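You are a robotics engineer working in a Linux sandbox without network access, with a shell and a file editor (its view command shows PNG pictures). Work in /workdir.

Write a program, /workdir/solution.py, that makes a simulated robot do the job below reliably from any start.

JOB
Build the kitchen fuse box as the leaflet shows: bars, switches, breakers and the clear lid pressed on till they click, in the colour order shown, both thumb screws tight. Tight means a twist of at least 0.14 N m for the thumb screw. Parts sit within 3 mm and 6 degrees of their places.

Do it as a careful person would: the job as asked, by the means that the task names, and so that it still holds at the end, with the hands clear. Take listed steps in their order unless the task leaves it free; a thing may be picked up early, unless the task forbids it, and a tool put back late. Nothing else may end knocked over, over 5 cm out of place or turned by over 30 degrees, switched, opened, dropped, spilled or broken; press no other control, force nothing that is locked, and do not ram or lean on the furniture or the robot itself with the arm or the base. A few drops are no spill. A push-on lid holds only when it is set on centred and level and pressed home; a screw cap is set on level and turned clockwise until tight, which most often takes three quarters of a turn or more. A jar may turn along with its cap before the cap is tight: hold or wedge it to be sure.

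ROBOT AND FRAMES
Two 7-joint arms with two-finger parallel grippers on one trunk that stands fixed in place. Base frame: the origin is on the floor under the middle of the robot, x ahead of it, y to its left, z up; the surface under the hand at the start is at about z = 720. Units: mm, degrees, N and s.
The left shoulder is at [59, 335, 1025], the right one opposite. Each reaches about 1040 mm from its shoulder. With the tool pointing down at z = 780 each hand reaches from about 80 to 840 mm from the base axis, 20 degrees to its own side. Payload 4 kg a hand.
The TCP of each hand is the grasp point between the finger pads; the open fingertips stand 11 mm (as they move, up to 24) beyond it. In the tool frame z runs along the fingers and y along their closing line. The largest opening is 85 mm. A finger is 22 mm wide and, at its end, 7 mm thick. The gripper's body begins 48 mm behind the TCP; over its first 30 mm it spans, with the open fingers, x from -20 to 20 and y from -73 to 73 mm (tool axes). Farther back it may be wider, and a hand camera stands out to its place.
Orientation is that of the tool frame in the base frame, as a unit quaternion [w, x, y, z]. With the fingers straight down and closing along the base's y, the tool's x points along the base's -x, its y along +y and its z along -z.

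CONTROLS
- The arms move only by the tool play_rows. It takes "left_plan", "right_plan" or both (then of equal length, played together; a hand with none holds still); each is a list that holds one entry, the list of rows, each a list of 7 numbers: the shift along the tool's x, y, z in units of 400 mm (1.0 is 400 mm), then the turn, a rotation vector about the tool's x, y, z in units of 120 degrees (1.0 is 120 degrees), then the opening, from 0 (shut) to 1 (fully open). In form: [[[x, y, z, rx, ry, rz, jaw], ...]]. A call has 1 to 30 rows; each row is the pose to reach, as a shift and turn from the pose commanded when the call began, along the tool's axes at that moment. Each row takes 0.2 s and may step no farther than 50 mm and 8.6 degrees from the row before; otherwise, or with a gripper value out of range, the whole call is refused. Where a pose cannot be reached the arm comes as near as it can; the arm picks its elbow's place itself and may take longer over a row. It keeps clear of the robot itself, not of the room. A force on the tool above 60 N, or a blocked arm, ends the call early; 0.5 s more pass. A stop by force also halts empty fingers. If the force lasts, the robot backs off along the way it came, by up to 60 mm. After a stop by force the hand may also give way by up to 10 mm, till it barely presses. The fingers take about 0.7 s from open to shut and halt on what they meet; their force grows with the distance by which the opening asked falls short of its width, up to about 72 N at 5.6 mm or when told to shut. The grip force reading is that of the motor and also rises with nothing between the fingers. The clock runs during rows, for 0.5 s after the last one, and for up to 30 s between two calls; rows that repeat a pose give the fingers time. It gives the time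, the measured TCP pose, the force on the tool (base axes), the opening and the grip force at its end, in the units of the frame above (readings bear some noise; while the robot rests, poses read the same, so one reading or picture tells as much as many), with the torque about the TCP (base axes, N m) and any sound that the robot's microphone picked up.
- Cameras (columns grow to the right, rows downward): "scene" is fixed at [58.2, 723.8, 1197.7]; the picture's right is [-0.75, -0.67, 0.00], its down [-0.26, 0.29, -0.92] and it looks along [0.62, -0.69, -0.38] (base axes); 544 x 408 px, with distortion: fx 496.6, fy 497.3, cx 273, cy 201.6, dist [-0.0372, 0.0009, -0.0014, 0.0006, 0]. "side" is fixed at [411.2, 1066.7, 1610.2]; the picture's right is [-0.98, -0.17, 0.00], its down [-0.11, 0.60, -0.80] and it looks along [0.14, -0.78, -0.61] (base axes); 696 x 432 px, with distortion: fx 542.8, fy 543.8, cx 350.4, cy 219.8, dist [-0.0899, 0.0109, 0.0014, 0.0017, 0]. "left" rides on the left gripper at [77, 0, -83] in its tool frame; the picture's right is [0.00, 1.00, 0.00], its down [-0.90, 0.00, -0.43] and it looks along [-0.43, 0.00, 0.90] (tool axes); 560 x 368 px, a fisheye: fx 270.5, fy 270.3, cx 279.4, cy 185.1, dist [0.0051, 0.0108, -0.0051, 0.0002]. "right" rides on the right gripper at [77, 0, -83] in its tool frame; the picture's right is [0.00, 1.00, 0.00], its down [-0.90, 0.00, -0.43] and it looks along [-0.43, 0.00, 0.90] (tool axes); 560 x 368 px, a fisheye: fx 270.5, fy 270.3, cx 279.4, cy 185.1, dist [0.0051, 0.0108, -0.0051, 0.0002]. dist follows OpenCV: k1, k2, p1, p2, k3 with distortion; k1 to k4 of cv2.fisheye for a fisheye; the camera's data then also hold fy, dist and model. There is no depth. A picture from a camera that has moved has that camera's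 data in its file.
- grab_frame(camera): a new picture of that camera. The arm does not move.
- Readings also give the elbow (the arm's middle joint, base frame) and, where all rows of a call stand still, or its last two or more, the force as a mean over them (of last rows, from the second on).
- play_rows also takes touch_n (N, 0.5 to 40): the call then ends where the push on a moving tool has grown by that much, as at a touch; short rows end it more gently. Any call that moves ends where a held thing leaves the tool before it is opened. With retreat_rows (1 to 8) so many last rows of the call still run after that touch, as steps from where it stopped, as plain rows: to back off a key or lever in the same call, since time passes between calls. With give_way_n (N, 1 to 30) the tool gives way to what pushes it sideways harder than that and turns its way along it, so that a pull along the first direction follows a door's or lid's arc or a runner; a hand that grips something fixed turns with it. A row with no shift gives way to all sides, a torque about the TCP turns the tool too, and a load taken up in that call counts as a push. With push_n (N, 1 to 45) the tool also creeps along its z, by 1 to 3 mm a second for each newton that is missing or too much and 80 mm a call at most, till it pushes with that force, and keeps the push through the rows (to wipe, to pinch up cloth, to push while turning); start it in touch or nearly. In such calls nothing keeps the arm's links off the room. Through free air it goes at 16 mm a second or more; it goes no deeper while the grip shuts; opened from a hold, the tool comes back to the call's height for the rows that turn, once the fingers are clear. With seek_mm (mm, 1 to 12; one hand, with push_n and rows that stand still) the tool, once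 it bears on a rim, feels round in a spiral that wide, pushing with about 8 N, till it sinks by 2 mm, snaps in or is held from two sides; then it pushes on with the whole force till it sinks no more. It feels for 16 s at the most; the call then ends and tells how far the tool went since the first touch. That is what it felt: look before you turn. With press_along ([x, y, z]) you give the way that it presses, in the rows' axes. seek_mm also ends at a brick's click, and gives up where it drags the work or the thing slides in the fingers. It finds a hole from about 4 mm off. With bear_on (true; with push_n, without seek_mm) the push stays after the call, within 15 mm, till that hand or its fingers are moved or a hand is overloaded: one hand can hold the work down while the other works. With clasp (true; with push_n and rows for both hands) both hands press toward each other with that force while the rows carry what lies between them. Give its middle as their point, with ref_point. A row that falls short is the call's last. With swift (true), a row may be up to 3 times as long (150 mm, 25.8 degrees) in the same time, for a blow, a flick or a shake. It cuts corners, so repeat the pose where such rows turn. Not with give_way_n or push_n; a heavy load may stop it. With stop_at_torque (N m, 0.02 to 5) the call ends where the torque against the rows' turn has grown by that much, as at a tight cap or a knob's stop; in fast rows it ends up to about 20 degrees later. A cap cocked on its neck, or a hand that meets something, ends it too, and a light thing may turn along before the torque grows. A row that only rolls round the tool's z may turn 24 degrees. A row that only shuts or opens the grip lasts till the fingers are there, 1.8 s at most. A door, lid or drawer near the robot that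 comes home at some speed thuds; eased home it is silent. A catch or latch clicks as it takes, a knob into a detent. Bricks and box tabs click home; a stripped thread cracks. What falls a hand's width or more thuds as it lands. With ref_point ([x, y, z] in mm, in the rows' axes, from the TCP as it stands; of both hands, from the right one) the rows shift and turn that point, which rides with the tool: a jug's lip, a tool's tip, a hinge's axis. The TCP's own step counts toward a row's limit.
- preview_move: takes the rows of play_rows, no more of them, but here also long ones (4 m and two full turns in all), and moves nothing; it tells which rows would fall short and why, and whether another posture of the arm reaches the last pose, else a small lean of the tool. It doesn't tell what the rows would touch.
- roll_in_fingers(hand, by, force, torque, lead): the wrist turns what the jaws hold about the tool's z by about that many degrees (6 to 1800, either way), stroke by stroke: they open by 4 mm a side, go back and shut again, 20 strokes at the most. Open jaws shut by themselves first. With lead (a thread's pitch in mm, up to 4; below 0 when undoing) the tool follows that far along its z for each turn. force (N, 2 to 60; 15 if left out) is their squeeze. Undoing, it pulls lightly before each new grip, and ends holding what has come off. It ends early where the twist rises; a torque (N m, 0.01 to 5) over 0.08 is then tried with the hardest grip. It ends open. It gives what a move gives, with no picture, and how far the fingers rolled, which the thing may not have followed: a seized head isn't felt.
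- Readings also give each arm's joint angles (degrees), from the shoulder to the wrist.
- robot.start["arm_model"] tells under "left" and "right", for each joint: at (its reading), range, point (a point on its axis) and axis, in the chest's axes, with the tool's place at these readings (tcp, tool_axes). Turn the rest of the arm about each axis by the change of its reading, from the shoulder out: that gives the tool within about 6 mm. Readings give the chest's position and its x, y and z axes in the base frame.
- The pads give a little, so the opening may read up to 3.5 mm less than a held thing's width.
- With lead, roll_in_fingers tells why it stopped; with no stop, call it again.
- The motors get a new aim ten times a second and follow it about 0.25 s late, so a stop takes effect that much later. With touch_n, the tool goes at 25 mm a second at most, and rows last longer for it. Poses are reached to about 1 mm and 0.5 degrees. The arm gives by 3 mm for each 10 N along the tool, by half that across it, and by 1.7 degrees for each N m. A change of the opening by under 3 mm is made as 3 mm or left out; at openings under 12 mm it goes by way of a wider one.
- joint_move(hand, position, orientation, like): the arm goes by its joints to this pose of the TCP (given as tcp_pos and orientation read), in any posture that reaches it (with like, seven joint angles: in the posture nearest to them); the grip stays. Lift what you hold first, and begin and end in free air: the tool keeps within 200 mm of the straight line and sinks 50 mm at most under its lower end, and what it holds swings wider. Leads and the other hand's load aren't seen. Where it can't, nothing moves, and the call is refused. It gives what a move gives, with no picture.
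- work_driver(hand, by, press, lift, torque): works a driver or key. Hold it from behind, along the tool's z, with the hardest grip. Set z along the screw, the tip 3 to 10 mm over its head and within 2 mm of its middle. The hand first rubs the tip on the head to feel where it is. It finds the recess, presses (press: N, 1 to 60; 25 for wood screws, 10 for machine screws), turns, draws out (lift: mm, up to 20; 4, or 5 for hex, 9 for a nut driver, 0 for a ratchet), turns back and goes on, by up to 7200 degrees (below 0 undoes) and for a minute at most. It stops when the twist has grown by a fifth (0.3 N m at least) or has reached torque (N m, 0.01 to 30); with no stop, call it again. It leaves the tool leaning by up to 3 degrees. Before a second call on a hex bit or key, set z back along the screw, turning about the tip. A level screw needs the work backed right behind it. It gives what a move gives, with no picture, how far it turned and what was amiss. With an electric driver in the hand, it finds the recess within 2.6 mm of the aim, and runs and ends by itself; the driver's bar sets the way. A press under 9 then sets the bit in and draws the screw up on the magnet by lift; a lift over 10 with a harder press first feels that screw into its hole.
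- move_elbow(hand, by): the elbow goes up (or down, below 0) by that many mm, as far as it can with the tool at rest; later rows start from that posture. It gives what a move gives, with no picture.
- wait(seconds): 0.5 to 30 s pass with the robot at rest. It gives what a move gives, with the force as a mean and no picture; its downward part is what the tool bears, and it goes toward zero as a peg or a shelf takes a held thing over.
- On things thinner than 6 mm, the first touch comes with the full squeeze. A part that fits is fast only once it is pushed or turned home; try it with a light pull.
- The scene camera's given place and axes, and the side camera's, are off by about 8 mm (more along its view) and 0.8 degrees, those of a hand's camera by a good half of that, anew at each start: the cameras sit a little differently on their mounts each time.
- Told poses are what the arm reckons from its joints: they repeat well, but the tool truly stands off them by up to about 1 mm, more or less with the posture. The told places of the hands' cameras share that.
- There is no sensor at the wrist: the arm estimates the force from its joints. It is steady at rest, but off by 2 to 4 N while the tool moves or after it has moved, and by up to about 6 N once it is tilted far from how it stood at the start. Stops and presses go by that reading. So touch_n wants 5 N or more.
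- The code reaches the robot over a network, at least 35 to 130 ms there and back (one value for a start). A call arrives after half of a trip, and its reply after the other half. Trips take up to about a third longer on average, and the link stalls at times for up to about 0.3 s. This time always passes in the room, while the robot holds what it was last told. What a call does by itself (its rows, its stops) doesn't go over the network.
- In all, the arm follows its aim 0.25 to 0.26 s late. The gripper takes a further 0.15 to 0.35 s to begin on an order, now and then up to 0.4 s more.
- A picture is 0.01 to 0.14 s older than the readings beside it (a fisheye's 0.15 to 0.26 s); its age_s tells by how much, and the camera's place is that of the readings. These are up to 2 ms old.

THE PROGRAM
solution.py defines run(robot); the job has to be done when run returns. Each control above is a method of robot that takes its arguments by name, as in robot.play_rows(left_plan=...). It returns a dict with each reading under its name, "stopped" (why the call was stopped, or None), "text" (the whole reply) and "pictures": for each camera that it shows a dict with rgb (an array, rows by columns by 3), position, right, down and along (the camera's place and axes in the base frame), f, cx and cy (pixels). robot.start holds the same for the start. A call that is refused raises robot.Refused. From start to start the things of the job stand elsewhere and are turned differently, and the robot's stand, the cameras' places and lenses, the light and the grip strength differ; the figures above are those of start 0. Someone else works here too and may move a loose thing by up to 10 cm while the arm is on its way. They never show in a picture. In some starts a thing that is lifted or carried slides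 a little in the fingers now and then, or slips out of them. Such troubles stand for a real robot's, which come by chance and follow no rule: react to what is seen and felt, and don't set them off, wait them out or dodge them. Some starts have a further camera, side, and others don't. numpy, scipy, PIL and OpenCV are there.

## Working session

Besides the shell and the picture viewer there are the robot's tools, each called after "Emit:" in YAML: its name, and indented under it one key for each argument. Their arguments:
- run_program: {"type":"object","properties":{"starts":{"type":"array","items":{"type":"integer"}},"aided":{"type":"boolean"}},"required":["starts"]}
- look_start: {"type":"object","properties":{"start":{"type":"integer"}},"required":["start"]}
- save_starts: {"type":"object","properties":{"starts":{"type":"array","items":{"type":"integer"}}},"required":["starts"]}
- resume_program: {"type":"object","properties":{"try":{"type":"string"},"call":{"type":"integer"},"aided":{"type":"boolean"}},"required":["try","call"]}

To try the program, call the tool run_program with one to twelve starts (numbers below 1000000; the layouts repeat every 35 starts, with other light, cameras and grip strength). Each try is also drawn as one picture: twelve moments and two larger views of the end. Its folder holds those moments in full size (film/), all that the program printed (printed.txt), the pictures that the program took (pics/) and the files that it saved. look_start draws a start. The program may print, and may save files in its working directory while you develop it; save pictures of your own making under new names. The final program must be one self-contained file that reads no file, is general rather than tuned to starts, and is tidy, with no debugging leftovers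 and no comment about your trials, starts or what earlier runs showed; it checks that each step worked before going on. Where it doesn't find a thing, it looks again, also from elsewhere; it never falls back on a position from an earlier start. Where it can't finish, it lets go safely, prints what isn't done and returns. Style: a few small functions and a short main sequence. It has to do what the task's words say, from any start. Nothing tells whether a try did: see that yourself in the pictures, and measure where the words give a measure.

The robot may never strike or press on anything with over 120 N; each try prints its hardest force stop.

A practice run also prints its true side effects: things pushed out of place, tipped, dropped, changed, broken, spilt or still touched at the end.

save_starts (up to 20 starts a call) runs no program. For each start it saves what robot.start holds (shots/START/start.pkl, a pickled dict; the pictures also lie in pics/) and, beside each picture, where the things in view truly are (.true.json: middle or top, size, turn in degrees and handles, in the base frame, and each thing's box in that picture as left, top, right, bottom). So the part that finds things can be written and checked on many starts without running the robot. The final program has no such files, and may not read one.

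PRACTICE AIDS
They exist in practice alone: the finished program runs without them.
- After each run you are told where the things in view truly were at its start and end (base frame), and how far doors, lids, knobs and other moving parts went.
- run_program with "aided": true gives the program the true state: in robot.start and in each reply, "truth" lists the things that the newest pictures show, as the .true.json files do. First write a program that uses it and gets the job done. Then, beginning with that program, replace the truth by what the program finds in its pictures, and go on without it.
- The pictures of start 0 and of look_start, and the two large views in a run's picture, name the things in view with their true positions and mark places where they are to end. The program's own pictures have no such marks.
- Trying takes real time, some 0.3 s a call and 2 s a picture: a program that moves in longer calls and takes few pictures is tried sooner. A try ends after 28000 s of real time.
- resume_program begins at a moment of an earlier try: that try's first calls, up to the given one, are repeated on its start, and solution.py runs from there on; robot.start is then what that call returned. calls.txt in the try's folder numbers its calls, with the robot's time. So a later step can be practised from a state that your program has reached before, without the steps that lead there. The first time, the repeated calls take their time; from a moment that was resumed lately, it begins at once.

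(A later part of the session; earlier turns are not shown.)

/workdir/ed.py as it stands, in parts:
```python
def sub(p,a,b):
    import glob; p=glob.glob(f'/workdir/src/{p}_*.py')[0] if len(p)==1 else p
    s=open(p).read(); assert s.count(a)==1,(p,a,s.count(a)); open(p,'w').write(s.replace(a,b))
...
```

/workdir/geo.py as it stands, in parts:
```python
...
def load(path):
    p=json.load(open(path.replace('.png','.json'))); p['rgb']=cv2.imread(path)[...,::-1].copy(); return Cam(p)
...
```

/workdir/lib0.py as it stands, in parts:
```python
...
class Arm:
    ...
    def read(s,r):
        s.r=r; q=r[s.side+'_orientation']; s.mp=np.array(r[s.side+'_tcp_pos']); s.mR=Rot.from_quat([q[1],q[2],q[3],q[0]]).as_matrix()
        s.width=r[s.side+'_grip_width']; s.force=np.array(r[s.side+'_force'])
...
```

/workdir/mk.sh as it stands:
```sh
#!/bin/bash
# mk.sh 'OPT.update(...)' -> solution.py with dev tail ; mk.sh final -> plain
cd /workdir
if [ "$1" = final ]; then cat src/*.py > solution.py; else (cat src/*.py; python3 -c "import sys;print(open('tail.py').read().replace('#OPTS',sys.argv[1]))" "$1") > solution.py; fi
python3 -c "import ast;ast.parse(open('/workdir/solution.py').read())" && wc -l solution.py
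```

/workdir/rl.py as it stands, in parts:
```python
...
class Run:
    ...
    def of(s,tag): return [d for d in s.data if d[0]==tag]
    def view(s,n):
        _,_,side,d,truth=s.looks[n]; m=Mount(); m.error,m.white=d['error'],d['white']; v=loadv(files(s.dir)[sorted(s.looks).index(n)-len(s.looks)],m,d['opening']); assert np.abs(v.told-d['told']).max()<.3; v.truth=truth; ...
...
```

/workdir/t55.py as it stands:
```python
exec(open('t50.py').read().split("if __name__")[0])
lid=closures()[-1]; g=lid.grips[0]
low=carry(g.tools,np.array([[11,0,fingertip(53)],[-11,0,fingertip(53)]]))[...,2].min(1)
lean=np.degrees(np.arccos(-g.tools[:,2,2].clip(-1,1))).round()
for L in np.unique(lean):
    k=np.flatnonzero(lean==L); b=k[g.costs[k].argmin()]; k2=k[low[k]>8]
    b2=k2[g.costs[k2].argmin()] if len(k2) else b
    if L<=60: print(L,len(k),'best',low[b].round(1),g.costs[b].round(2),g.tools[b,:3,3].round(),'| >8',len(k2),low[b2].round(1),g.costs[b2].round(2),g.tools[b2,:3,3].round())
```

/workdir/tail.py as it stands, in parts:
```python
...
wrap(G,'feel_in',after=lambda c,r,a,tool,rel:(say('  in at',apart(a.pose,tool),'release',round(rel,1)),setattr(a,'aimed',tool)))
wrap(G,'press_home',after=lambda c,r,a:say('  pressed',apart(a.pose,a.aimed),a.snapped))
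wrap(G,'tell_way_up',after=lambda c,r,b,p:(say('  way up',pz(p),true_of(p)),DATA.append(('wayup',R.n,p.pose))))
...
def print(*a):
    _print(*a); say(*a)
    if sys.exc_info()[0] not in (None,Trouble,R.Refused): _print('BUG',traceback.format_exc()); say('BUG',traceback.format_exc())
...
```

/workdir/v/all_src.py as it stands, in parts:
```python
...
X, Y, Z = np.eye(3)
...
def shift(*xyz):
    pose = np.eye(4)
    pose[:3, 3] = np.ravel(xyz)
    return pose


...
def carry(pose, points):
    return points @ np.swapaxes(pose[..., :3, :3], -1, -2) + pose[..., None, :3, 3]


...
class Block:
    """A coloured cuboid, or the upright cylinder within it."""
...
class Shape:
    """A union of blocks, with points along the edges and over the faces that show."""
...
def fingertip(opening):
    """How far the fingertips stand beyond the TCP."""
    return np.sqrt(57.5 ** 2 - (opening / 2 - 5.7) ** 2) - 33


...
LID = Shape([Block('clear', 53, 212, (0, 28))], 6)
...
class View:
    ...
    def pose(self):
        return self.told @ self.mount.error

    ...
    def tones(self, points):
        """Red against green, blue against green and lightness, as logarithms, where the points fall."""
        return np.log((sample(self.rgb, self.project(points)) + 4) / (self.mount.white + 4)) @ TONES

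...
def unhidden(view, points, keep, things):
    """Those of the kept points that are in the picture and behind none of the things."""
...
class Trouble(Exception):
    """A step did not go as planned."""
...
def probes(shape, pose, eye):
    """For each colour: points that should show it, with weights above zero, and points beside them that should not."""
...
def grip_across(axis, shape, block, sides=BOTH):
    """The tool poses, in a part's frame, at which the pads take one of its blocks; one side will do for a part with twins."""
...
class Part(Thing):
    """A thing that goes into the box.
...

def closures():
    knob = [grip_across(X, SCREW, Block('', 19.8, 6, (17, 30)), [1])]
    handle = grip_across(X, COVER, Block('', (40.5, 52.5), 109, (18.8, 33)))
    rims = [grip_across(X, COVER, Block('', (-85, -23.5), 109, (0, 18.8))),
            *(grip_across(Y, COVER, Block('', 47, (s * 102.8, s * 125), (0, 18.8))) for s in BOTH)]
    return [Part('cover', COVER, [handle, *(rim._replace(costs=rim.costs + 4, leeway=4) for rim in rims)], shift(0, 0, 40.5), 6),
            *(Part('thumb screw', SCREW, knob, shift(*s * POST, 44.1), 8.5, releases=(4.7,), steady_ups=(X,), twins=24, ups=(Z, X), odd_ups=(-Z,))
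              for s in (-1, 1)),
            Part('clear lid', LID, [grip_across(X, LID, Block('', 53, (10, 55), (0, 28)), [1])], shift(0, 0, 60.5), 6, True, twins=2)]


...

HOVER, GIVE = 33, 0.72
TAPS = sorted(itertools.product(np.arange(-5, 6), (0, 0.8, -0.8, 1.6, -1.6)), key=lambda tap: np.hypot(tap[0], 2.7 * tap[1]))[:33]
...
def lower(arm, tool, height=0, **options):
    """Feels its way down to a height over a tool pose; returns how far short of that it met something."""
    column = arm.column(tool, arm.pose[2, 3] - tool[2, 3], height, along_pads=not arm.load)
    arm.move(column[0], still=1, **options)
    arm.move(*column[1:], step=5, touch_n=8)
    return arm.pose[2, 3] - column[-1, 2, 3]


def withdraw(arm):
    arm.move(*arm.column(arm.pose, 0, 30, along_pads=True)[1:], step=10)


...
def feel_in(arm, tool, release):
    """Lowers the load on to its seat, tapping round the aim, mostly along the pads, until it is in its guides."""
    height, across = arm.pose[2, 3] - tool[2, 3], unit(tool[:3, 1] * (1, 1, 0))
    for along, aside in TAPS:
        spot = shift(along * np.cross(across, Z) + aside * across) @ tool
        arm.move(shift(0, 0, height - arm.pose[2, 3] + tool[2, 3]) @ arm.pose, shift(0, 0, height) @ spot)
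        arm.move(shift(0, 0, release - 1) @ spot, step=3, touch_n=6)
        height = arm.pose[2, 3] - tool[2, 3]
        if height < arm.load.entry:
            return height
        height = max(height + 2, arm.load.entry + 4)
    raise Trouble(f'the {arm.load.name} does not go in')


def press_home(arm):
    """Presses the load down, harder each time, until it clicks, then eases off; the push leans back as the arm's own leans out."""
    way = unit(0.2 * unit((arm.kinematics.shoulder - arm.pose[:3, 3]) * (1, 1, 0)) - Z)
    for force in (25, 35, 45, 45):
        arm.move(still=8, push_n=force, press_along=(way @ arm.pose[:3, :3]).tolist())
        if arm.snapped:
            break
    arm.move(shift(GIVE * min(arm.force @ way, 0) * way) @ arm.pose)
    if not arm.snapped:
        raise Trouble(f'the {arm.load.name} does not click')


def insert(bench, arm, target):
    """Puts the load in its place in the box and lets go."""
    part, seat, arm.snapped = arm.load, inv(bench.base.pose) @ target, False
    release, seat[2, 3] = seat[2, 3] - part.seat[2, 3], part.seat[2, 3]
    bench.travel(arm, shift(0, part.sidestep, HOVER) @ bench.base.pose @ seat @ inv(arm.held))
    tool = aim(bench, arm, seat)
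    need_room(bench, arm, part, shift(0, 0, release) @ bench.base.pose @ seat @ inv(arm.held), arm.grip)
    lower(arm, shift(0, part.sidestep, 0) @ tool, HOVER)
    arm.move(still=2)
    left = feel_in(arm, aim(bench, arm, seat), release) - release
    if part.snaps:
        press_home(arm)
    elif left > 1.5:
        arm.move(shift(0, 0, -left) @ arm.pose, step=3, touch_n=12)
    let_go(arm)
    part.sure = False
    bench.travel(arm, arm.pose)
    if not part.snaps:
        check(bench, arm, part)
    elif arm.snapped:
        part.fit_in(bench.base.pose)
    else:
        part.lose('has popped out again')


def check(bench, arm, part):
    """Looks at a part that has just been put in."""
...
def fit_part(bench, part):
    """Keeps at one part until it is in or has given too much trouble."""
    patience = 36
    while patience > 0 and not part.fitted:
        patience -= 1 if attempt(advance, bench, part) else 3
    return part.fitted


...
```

```bash
cd /workdir; cat rl.py | head -40; ls runs/028_start145/pics | sed -n '1,3p;$p'; cat src/c_view.py | head -90
```

```text
exec(open('/workdir/dev.py').read())
SH={'grommet':GROMMET,'thumb screw':SCREW,'cover':COVER,'clear lid':LID,'busbar':BUSBAR,'blue bar':bar_shape('blue'),'green bar':bar_shape('green'),**{k:module_shape(*v) for k,v in KIND.items()}}
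NAMES=['grommet']*3+['blue bar','green bar','busbar']+[r[0] for r in RAIL]+['cover','thumb screw','thumb screw','clear lid']
class Run:
    def __init__(s,name):
        s.dir=glob.glob(f'/workdir/runs/{name}')[0]; s.log,s.data=pickle.load(open(s.dir+'/log.pkl','rb')); s.looks={d[1]:d for d in s.data if d[0]=='look'}
    def of(s,tag): return [d for d in s.data if d[0]==tag]
    def view(s,n):
        _,_,side,d,truth=s.looks[n]; m=Mount(); m.error,m.white=d['error'],d['white']; v=loadv(files(s.dir)[sorted(s.looks).index(n)-len(s.looks)],m,d['opening']); assert np.abs(v.told-d['told']).max()<.3; v.truth=truth; v.n=n; v.side=side; return v
def state_things(st,but=()):
    loads=[a['load'] for a in st['arms']]
    return [(BASE,st['box'])]+[(SH[NAMES[i]],p[0]) for i,p in enumerate(st['parts']) if p[0] is not None and i not in but and i not in loads]
000_left.json
000_left.png
000_right.json
997_left.png


# ---------------------------------------------------------------- pictures and model fits

FREE, LEVEL = (10, 10, 10, 10, 10, 10), (10, 10, 10, 0.05, 0.05, 10)
WOBBLE, STEADY = np.repeat([0.4, 0.1], 3), np.repeat([0.02, 0.005], 3)
TONES = np.array([[1, 0, 1 / 3], [-1, -1, 1 / 3], [0, 1, 1 / 3]])
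CAMERA = shift(77, 0, -83) @ turn(Y, -25.5) @ turn(Z, 90)


class Mount:
    """The correction from a hand camera's told place to its true one, and the colour that it shows for white."""

    def __init__(self):
        self.error, self.white = SAME, np.array([142, 136, 127])


class View:
    """One picture of a hand camera."""

    def __init__(self, picture, mount, opening):
        self.rgb, self.mount, self.opening = picture['rgb'].astype(np.float32), mount, opening
        self.focal, self.centre = np.array([picture['f'], picture['fy']]), np.array([picture['cx'], picture['cy']])
        self.dist, self.told = np.array(picture['dist']), camera_pose(picture)
        self.tool = self.told @ inv(CAMERA)

    @property
    def pose(self):
        return self.told @ self.mount.error

    @property
    def hand(self):
        return hand_shape(round(self.opening)), self.tool

    def project(self, points):
        pose = self.pose
        local = (points - pose[:3, 3]) @ pose[:3, :3]
        off_axis = np.hypot(local[..., 0], local[..., 1]) + 1e-6
        angle = np.arctan2(off_axis, local[..., 2])
        scale = angle * np.polyval([*self.dist[::-1], 1], angle * angle) / off_axis
        return local[..., :2] * scale[..., None] * self.focal + self.centre

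    def tones(self, points):
        """Red against green, blue against green and lightness, as logarithms, where the points fall."""
        return np.log((sample(self.rgb, self.project(points)) + 4) / (self.mount.white + 4)) @ TONES

    def inside(self, pixels, margin=3):
        size = np.array(self.rgb.shape[1::-1])
        return (pixels > margin).all(-1) & (pixels < size - margin).all(-1) & (norm(pixels - self.centre) < 285 - margin)


def camera_pose(picture):
    pose = shift(picture['position'])
    pose[:3, :3] = Rotation.from_matrix(np.array([picture[k] for k in ('right', 'down', 'along')]).T).as_matrix()
    return pose


def sample(image, pixels):
    """Values of an image between its pixels."""
    flat = np.zeros((pixels.size // 2000 + 1, 1000, 2), np.float32)
    flat.ravel()[:pixels.size] = pixels.ravel()
    values = cv2.remap(image, flat, None, cv2.INTER_LINEAR, borderMode=cv2.BORDER_REPLICATE)
    return values.reshape((-1,) + image.shape[2:])[:pixels.size // 2].reshape(pixels.shape[:-1] + image.shape[2:])


def unhidden(view, points, keep, things):
    """Those of the kept points that are in the picture and behind none of the things."""
    keep = np.flatnonzero(keep)
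    keep = keep[view.inside(view.project(points[keep]))]
    for shape, pose in [*things, view.hand]:
        keep = keep[~shape.hides(pose, view.pose[:3, 3], points[keep])]
    return keep


def seen_edges(view, shape, pose, others):
    """Indices of the shape's edge points that the view shows."""
    points = carry(pose, shape.edge)
    sight = unit((view.pose[:3, 3] - points) @ pose[:3, :3])
    a, b = (sight * shape.edge_a).sum(1), (sight * shape.edge_b).sum(1)
    smooth = (shape.edge_a * shape.edge_b).sum(1) > 0.5
    return unhidden(view, points, np.where(smooth, a * b < 0, np.maximum(a, b) > 0), [(shape, pose), *others])


def trace(view, points, along, reach):
    """For points on model edges: pixels across to the picture's edge, its strength, and pixels per mm of shift."""
    pixels = view.project(points)
    slopes = np.stack([view.project(points + 0.1 * axis) - pixels for axis in (X, Y, Z)], -1) * 10
    tangent = unit((slopes @ along[..., None])[..., 0])
    normal = tangent[:, ::-1] * (1, -1)
    offsets = np.arange(-np.ceil(1.6 * reach) - 1.5, np.ceil(1.6 * reach) + 1.6, 0.5)
```

```bash
cd /workdir; cat > t56.py <<'E'
exec(open('rl.py').read())
r=Run('028_start145'); ns=[n for n in sorted(r.looks) if 975<n<1000][:4]; print(ns)
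ims=[r.view(n).rgb.astype(np.uint8) for n in ns]
cv2.imwrite('v/a.png',cv2.cvtColor(np.vstack([np.hstack(ims[:2]),np.hstack(ims[2:4])]),cv2.COLOR_RGB2BGR))
st=r.of('state')[-1][3]; box=st['box']
for n in ns:
    v=r.view(n); P=box@shift(0,0,60.5); out=[]
    for (c,p,w) in probes(LID,P,v.pose[:3,3]):
        t=v.tones(carry(P,p)); print(n,'in',np.percentile(t[w>0],[20,50,80],axis=0)[:,:2].T.round(2).tolist(),'out',np.percentile(t[w<0],[20,50,80],axis=0)[:,:2].T.round(2).tolist())
E
OMP_NUM_THREADS=1 python3 t56.py
```

```text
[980, 983, 986, 989]
980 in [[-0.03, -0.01, 0.03], [-0.04, 0.01, 0.03]] out [[-0.02, -0.0, 0.01], [-0.03, 0.02, 0.03]]
983 in [[-0.04, -0.02, 0.01], [0.0, 0.03, 0.05]] out [[-0.06, -0.0, 0.01], [-0.13, -0.0, 0.03]]
986 in [[-0.02, -0.0, 0.04], [-0.02, 0.01, 0.04]] out [[-0.01, -0.0, 0.02], [-0.02, 0.01, 0.03]]
989 in [[-0.03, -0.01, 0.02], [-0.02, 0.01, 0.03]] out [[-0.02, -0.0, 0.01], [-0.0, 0.02, 0.03]]
```

View /workdir/v/a.png

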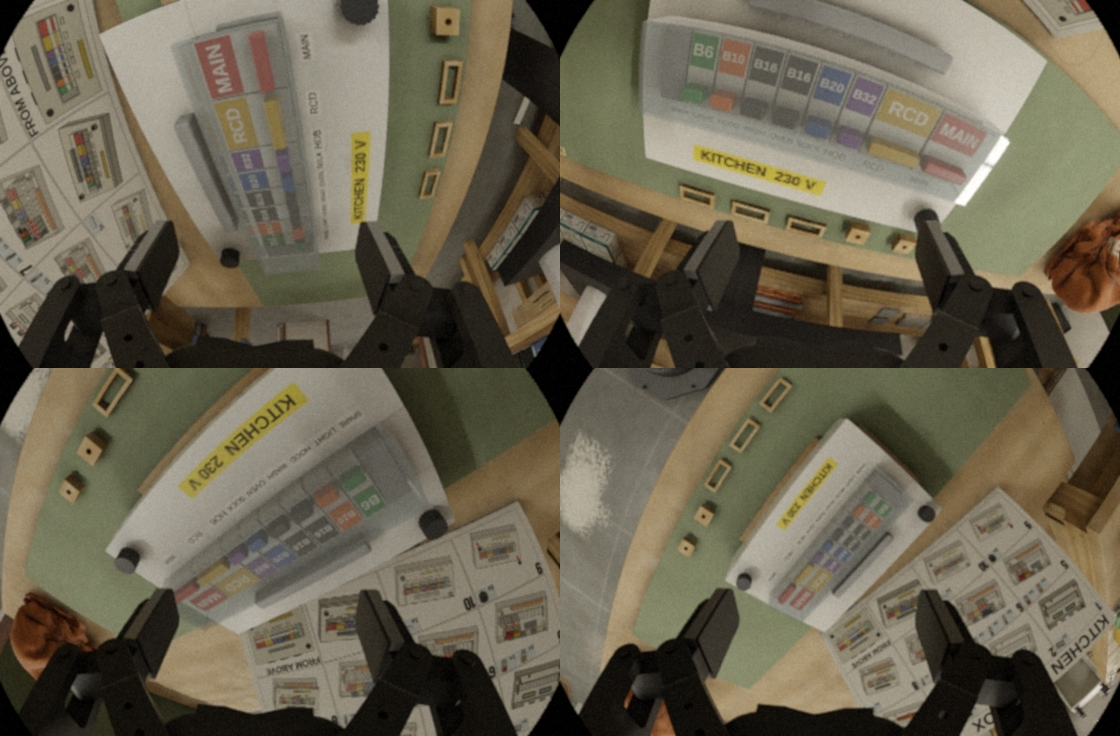

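```bash
cd /workdir; cat > t57.py <<'E'
exec(open('rl.py').read())
for d in sorted(glob.glob('runs/028_*')):
    r=Run(d.split('/')[1]); st=r.of('state')[-1][3]; box=st['box']; o=d[-3:]
    def stat(v,P):
        (c,p,w),=probes(LID,P,v.pose[:3,3]); k=unhidden(v,carry(P,p),w!=0,[]); t=v.tones(carry(P,p[k])); w=w[k]
        return ' in '+str(np.percentile(t[w>0,2],[20,50,80]).round(2))+' out '+str(np.percentile(t[w<0,2],[20,50,80]).round(2))
    s=[x for x in r.of('sight') if x[2]==18]
    if s: o+=' mat'+stat(r.view(s[0][1]),s[0][4][0])
    if d[-3:]!='145': o+=' | box'+stat(r.view(max(r.looks)),box@shift(0,0,60.5))
    print(o)
E
OMP_NUM_THREADS=1 python3 t57.py 2>&1 | tail -14
```

```text
140 mat in [-0.23 -0.2  -0.15] out [-0.34 -0.23 -0.15] | box in [-0.26 -0.14  0.04] out [-0.08  0.08  0.19]
141 mat in [-0.26 -0.19 -0.16] out [-0.3  -0.24 -0.16] | box in [-0.17 -0.09  0.03] out [-0.06  0.12  0.19]
145 mat in [-0.38 -0.27 -0.22] out [-0.45 -0.27 -0.18]
146 mat in [-0.25 -0.19 -0.14] out [-0.45 -0.21 -0.13] | box in [-0.3  -0.17 -0.05] out [-0.38  0.01  0.23]
147 mat in [-0.14 -0.11 -0.09] out [-0.34 -0.06 -0.03] | box in [-0.17 -0.07  0.1 ] out [-0.3   0.02  0.32]
149 mat in [-0.3  -0.23 -0.14] out [-0.28 -0.2  -0.17] | box in [-0.38 -0.24 -0.1 ] out [-0.37 -0.06  0.14]
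150 mat in [-0.24 -0.22 -0.19] out [-0.36 -0.16 -0.14] | box in [-0.26 -0.13  0.01] out [-0.35  0.05  0.24]
151 mat in [-0.13 -0.09 -0.05] out [-0.31 -0.13 -0.09] | box in [-0.22 -0.11  0.07] out [-0.3  -0.01  0.23]
152 mat in [-0.28 -0.26 -0.23] out [-0.38 -0.29 -0.19] | box in [-0.3  -0.23 -0.07] out [-0.31  0.04  0.11]
153 mat in [-0.18 -0.15 -0.12] out [-0.23 -0.14 -0.08] | box in [-0.12 -0.    0.1 ] out [-0.36  0.2   0.34]
154 mat in [-0.14 -0.13 -0.1 ] out [-0.2  -0.15 -0.08] | box in [-0.17 -0.    0.09] out [-0.24  0.03  0.31]
155 mat in [-0.24 -0.19 -0.16] out [-0.32 -0.22 -0.18] | box in [-0.17 -0.1  -0.01] out [-0.27 -0.02  0.19]
```

```bash
cd /workdir; cat > t58.py <<'E'
import glob,re,pickle,numpy as np
for f in sorted(glob.glob('runs/02[0-9]*/dev.txt')):
    L=open(f).read().split('\n')
    hits=[(int(re.match(r'\[(\d+)',l).group(1)),l.split('the ')[1][:14]) for l in L if 'slipped out' in l]
    if not hits: continue
    log,data=pickle.load(open(f.replace('dev.txt','log.pkl'),'rb'))
    for n,name in hits:
        _,_,kw,r=log[n-1]; side='left' if 'left_plan' in kw or kw.get('hand')=='left' else 'right'
        k=n-1
        while not (log[k][1]=='play_rows' and side+'_plan' in log[k][2] and log[k][2][side+'_plan'][0][-1][6]>0): k-=1
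        g=log[k+1][3]
        print(f[5:18],name,'calls',n-k-2,'dt %.0f'%(r['t']-g['t']),'from',np.round(g[side+'_tcp_pos']),'at',np.round(r[side+'_tcp_pos']),log[n-1][1][:5])
E
python3 t58.py
```

```text
023_start103/ thumb screw ha calls 6 dt 10 from [831. -37. 757.] at [ 563. -372.  836.] play_
023_start74/d cover has slip calls 1 dt 1 from [753. 312. 783.] at [753. 312. 813.] play_
024_start74/d cover has slip calls 2 dt 3 from [678. 313. 760.] at [679. 313. 854.] play_
025_start113/ black breaker  calls 2 dt 2 from [ 653. -229.  807.] at [ 652. -229.  837.] play_
025_start113/ thumb screw ha calls 3 dt 5 from [828.  42. 755.] at [ 596. -258.  873.] play_
025_start137/ orange breaker calls 6 dt 13 from [ 654. -363.  808.] at [ 639. -388.  881.] joint
025_start137/ thumb screw ha calls 6 dt 11 from [ 547. -200.  759.] at [ 578. -175.  893.] play_
028_start141/ busbar has sli calls 1 dt 1 from [582.  86. 771.] at [582.  86. 801.] play_
028_start141/ green breaker  calls 3 dt 6 from [ 755. -130.  773.] at [ 602. -157.  861.] play_
028_start141/ blank module h calls 3 dt 5 from [ 748. -220.  773.] at [ 686. -191.  858.] play_
028_start141/ thumb screw ha calls 3 dt 6 from [ 576. -262.  762.] at [626. -31. 861.] play_
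028_start149/ grommet has sl calls 2 dt 2 from [530.  96. 772.] at [530.  96. 857.] play_
028_start149/ black breaker  calls 3 dt 3 from [ 755. -223.  808.] at [ 755. -222.  913.] play_
028_start151/ thumb screw ha calls 3 dt 6 from [ 670. -197.  772.] at [ 652. -137.  856.] play_
028_start152/ blue bar has s calls 3 dt 5 from [ 554. -266.  767.] at [756.  -6. 866.] play_
028_start152/ black breaker  calls 4 dt 5 from [ 654. -281.  807.] at [706. -12. 912.] play_
028_start153/ thumb screw ha calls 53 dt 68 from [567. -27. 761.] at [638.  28. 827.] play_
```

```bash
cd /workdir; cat ed.py; cat > p5.py <<'E'
from ed import *
sub('i','''def closures():
    knob =''','''def closures():
    """The cover, the screws and the lid; the fingers stay off the lid's foot, where one would jam against the cover's handle."""
    knob =''')
sub('i','''    return [Part('cover',''','''    lid = grip_across(X, Shape([*LID.blocks, Block('', 90, 212, (0, 7))], 0), Block('', 53, (10, 55), (0, 28)), [1])
    return [Part('cover',''')
sub('i',"[grip_across(X, LID, Block('', 53, (10, 55), (0, 28)), [1])]","[lid]")
sub('k',"height = max(height + 2, arm.load.entry + 4)","height = max(height + lift, arm.load.entry + 4)")
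sub('k',"    for along, aside in TAPS:\n","    for (along, aside), lift in zip(TAPS, itertools.cycle(LIFTS)):\n")
sub('k',"HOVER, GIVE = 33, 0.72","HOVER, GIVE, LIFTS = 33, 0.72, (3, 3, 8)")
sub('k','''def press_home(arm):
    """Presses the load down,''','''def press_home(arm, part):
    """Presses a part down,''')
sub('k',"raise Trouble(f'the {arm.load.name} does not click')",'''raise Trouble(f'the {part.name} does not click')


def press_again(arm, lid):
    """Presses with the shut fingertips on the middle of a lid that has popped up from its seat."""
    top = lid.middle + LID.centre[2] * Z
    lower(arm, shift(top - carry(arm.pose, fingertip(0) * Z[None])[0]) @ arm.pose, jaw=0)
    press_home(arm, lid)
    withdraw(arm)''')
sub('k',"        press_home(arm)\n","        press_home(arm, part)\n")
sub('k','''    if not part.snaps:
        check(bench, arm, part)
''','''    if part.shape is LID and not arm.snapped:
        press_again(arm, part)
    if not part.snaps:
        check(bench, arm, part)
''')
sub('l',"patience = 36","patience = 60")
E
python3 p5.py; sed -i "s/wrap(G,'press_home',after=lambda c,r,a:/wrap(G,'press_home',after=lambda c,r,a,p:/" tail.py; OMP_NUM_THREADS=1 python3 t55.py; cat dev.py | head -8
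```

```text
def sub(p,a,b):
    import glob; p=glob.glob(f'/workdir/src/{p}_*.py')[0] if len(p)==1 else p
    s=open(p).read(); assert s.count(a)==1,(p,a,s.count(a)); open(p,'w').write(s.replace(a,b))
def between(p,a,b,new):
    import glob; p=glob.glob(f'/workdir/src/{p}_*.py')[0] if len(p)==1 else p
    s=open(p).read(); i=s.index(a); j=s.index(b,i) if b else len(s); open(p,'w').write(s[:i]+new+s[j:])
0.0 25 best 12.0 0.91 [ 0. 20. 33.] | >8 25 12.0 0.91 [ 0. 20. 33.]
15.0 44 best 9.2 0.92 [ 0. 21. 32.] | >8 44 9.2 0.92 [ 0. 21. 32.]
30.0 36 best 10.5 1.21 [ 0. 30. 34.] | >8 36 10.5 1.21 [ 0. 30. 34.]
45.0 26 best 12.2 1.81 [ 0. 18. 35.] | >8 26 12.2 1.81 [ 0. 18. 35.]
60.0 8 best 18.5 3.12 [ 0. 15. 38.] | >8 8 18.5 3.12 [ 0. 15. 38.]
import os,glob,json,pickle,sys,time
import numpy as np, cv2
def source(): return ''.join(open(f).read() for f in sorted(glob.glob('/workdir/'+os.environ.get('SRC','src')+'/*.py')))
exec(compile(source(),'all_src','exec'),globals())
open('/workdir/v/all_src.py','w').write(source())
def files(run): return [f for f in sorted(glob.glob(f'{run}/pics/*.png'),key=lambda f:int(f.split('/')[-1].split('_')[0])) if '/000_' not in f]
def loadv(f,mount=None,opening=85.2):
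    p=json.load(open(f.replace('.png','.json'))); p['rgb']=cv2.imread(f)[...,::-1].copy()
```

```bash
cd /workdir; ./mk.sh "
def _hook():
    if int(R.start['left_tcp_pos'][0])%3: return
    ph=G['press_home']; done=[]
    def press_home(a,p):
        if p.shape is LID and not done: done.append(1); say('SKIPPING PRESS'); return
        return ph(a,p)
    G['press_home']=press_home
OPT['hook']=_hook"; OMP_NUM_THREADS=1 timeout 500 python3 mock.py 0 2>&1 | tail -5
```

```text
1864 solution.py
  hop thumb screw right 1041 27
  hop thumb screw left 1199 28
  hop clear lid left 1362 29
The fuse box is built.
0 sim 1407 calls 768 pics 109 swings 30 cpu 45
```

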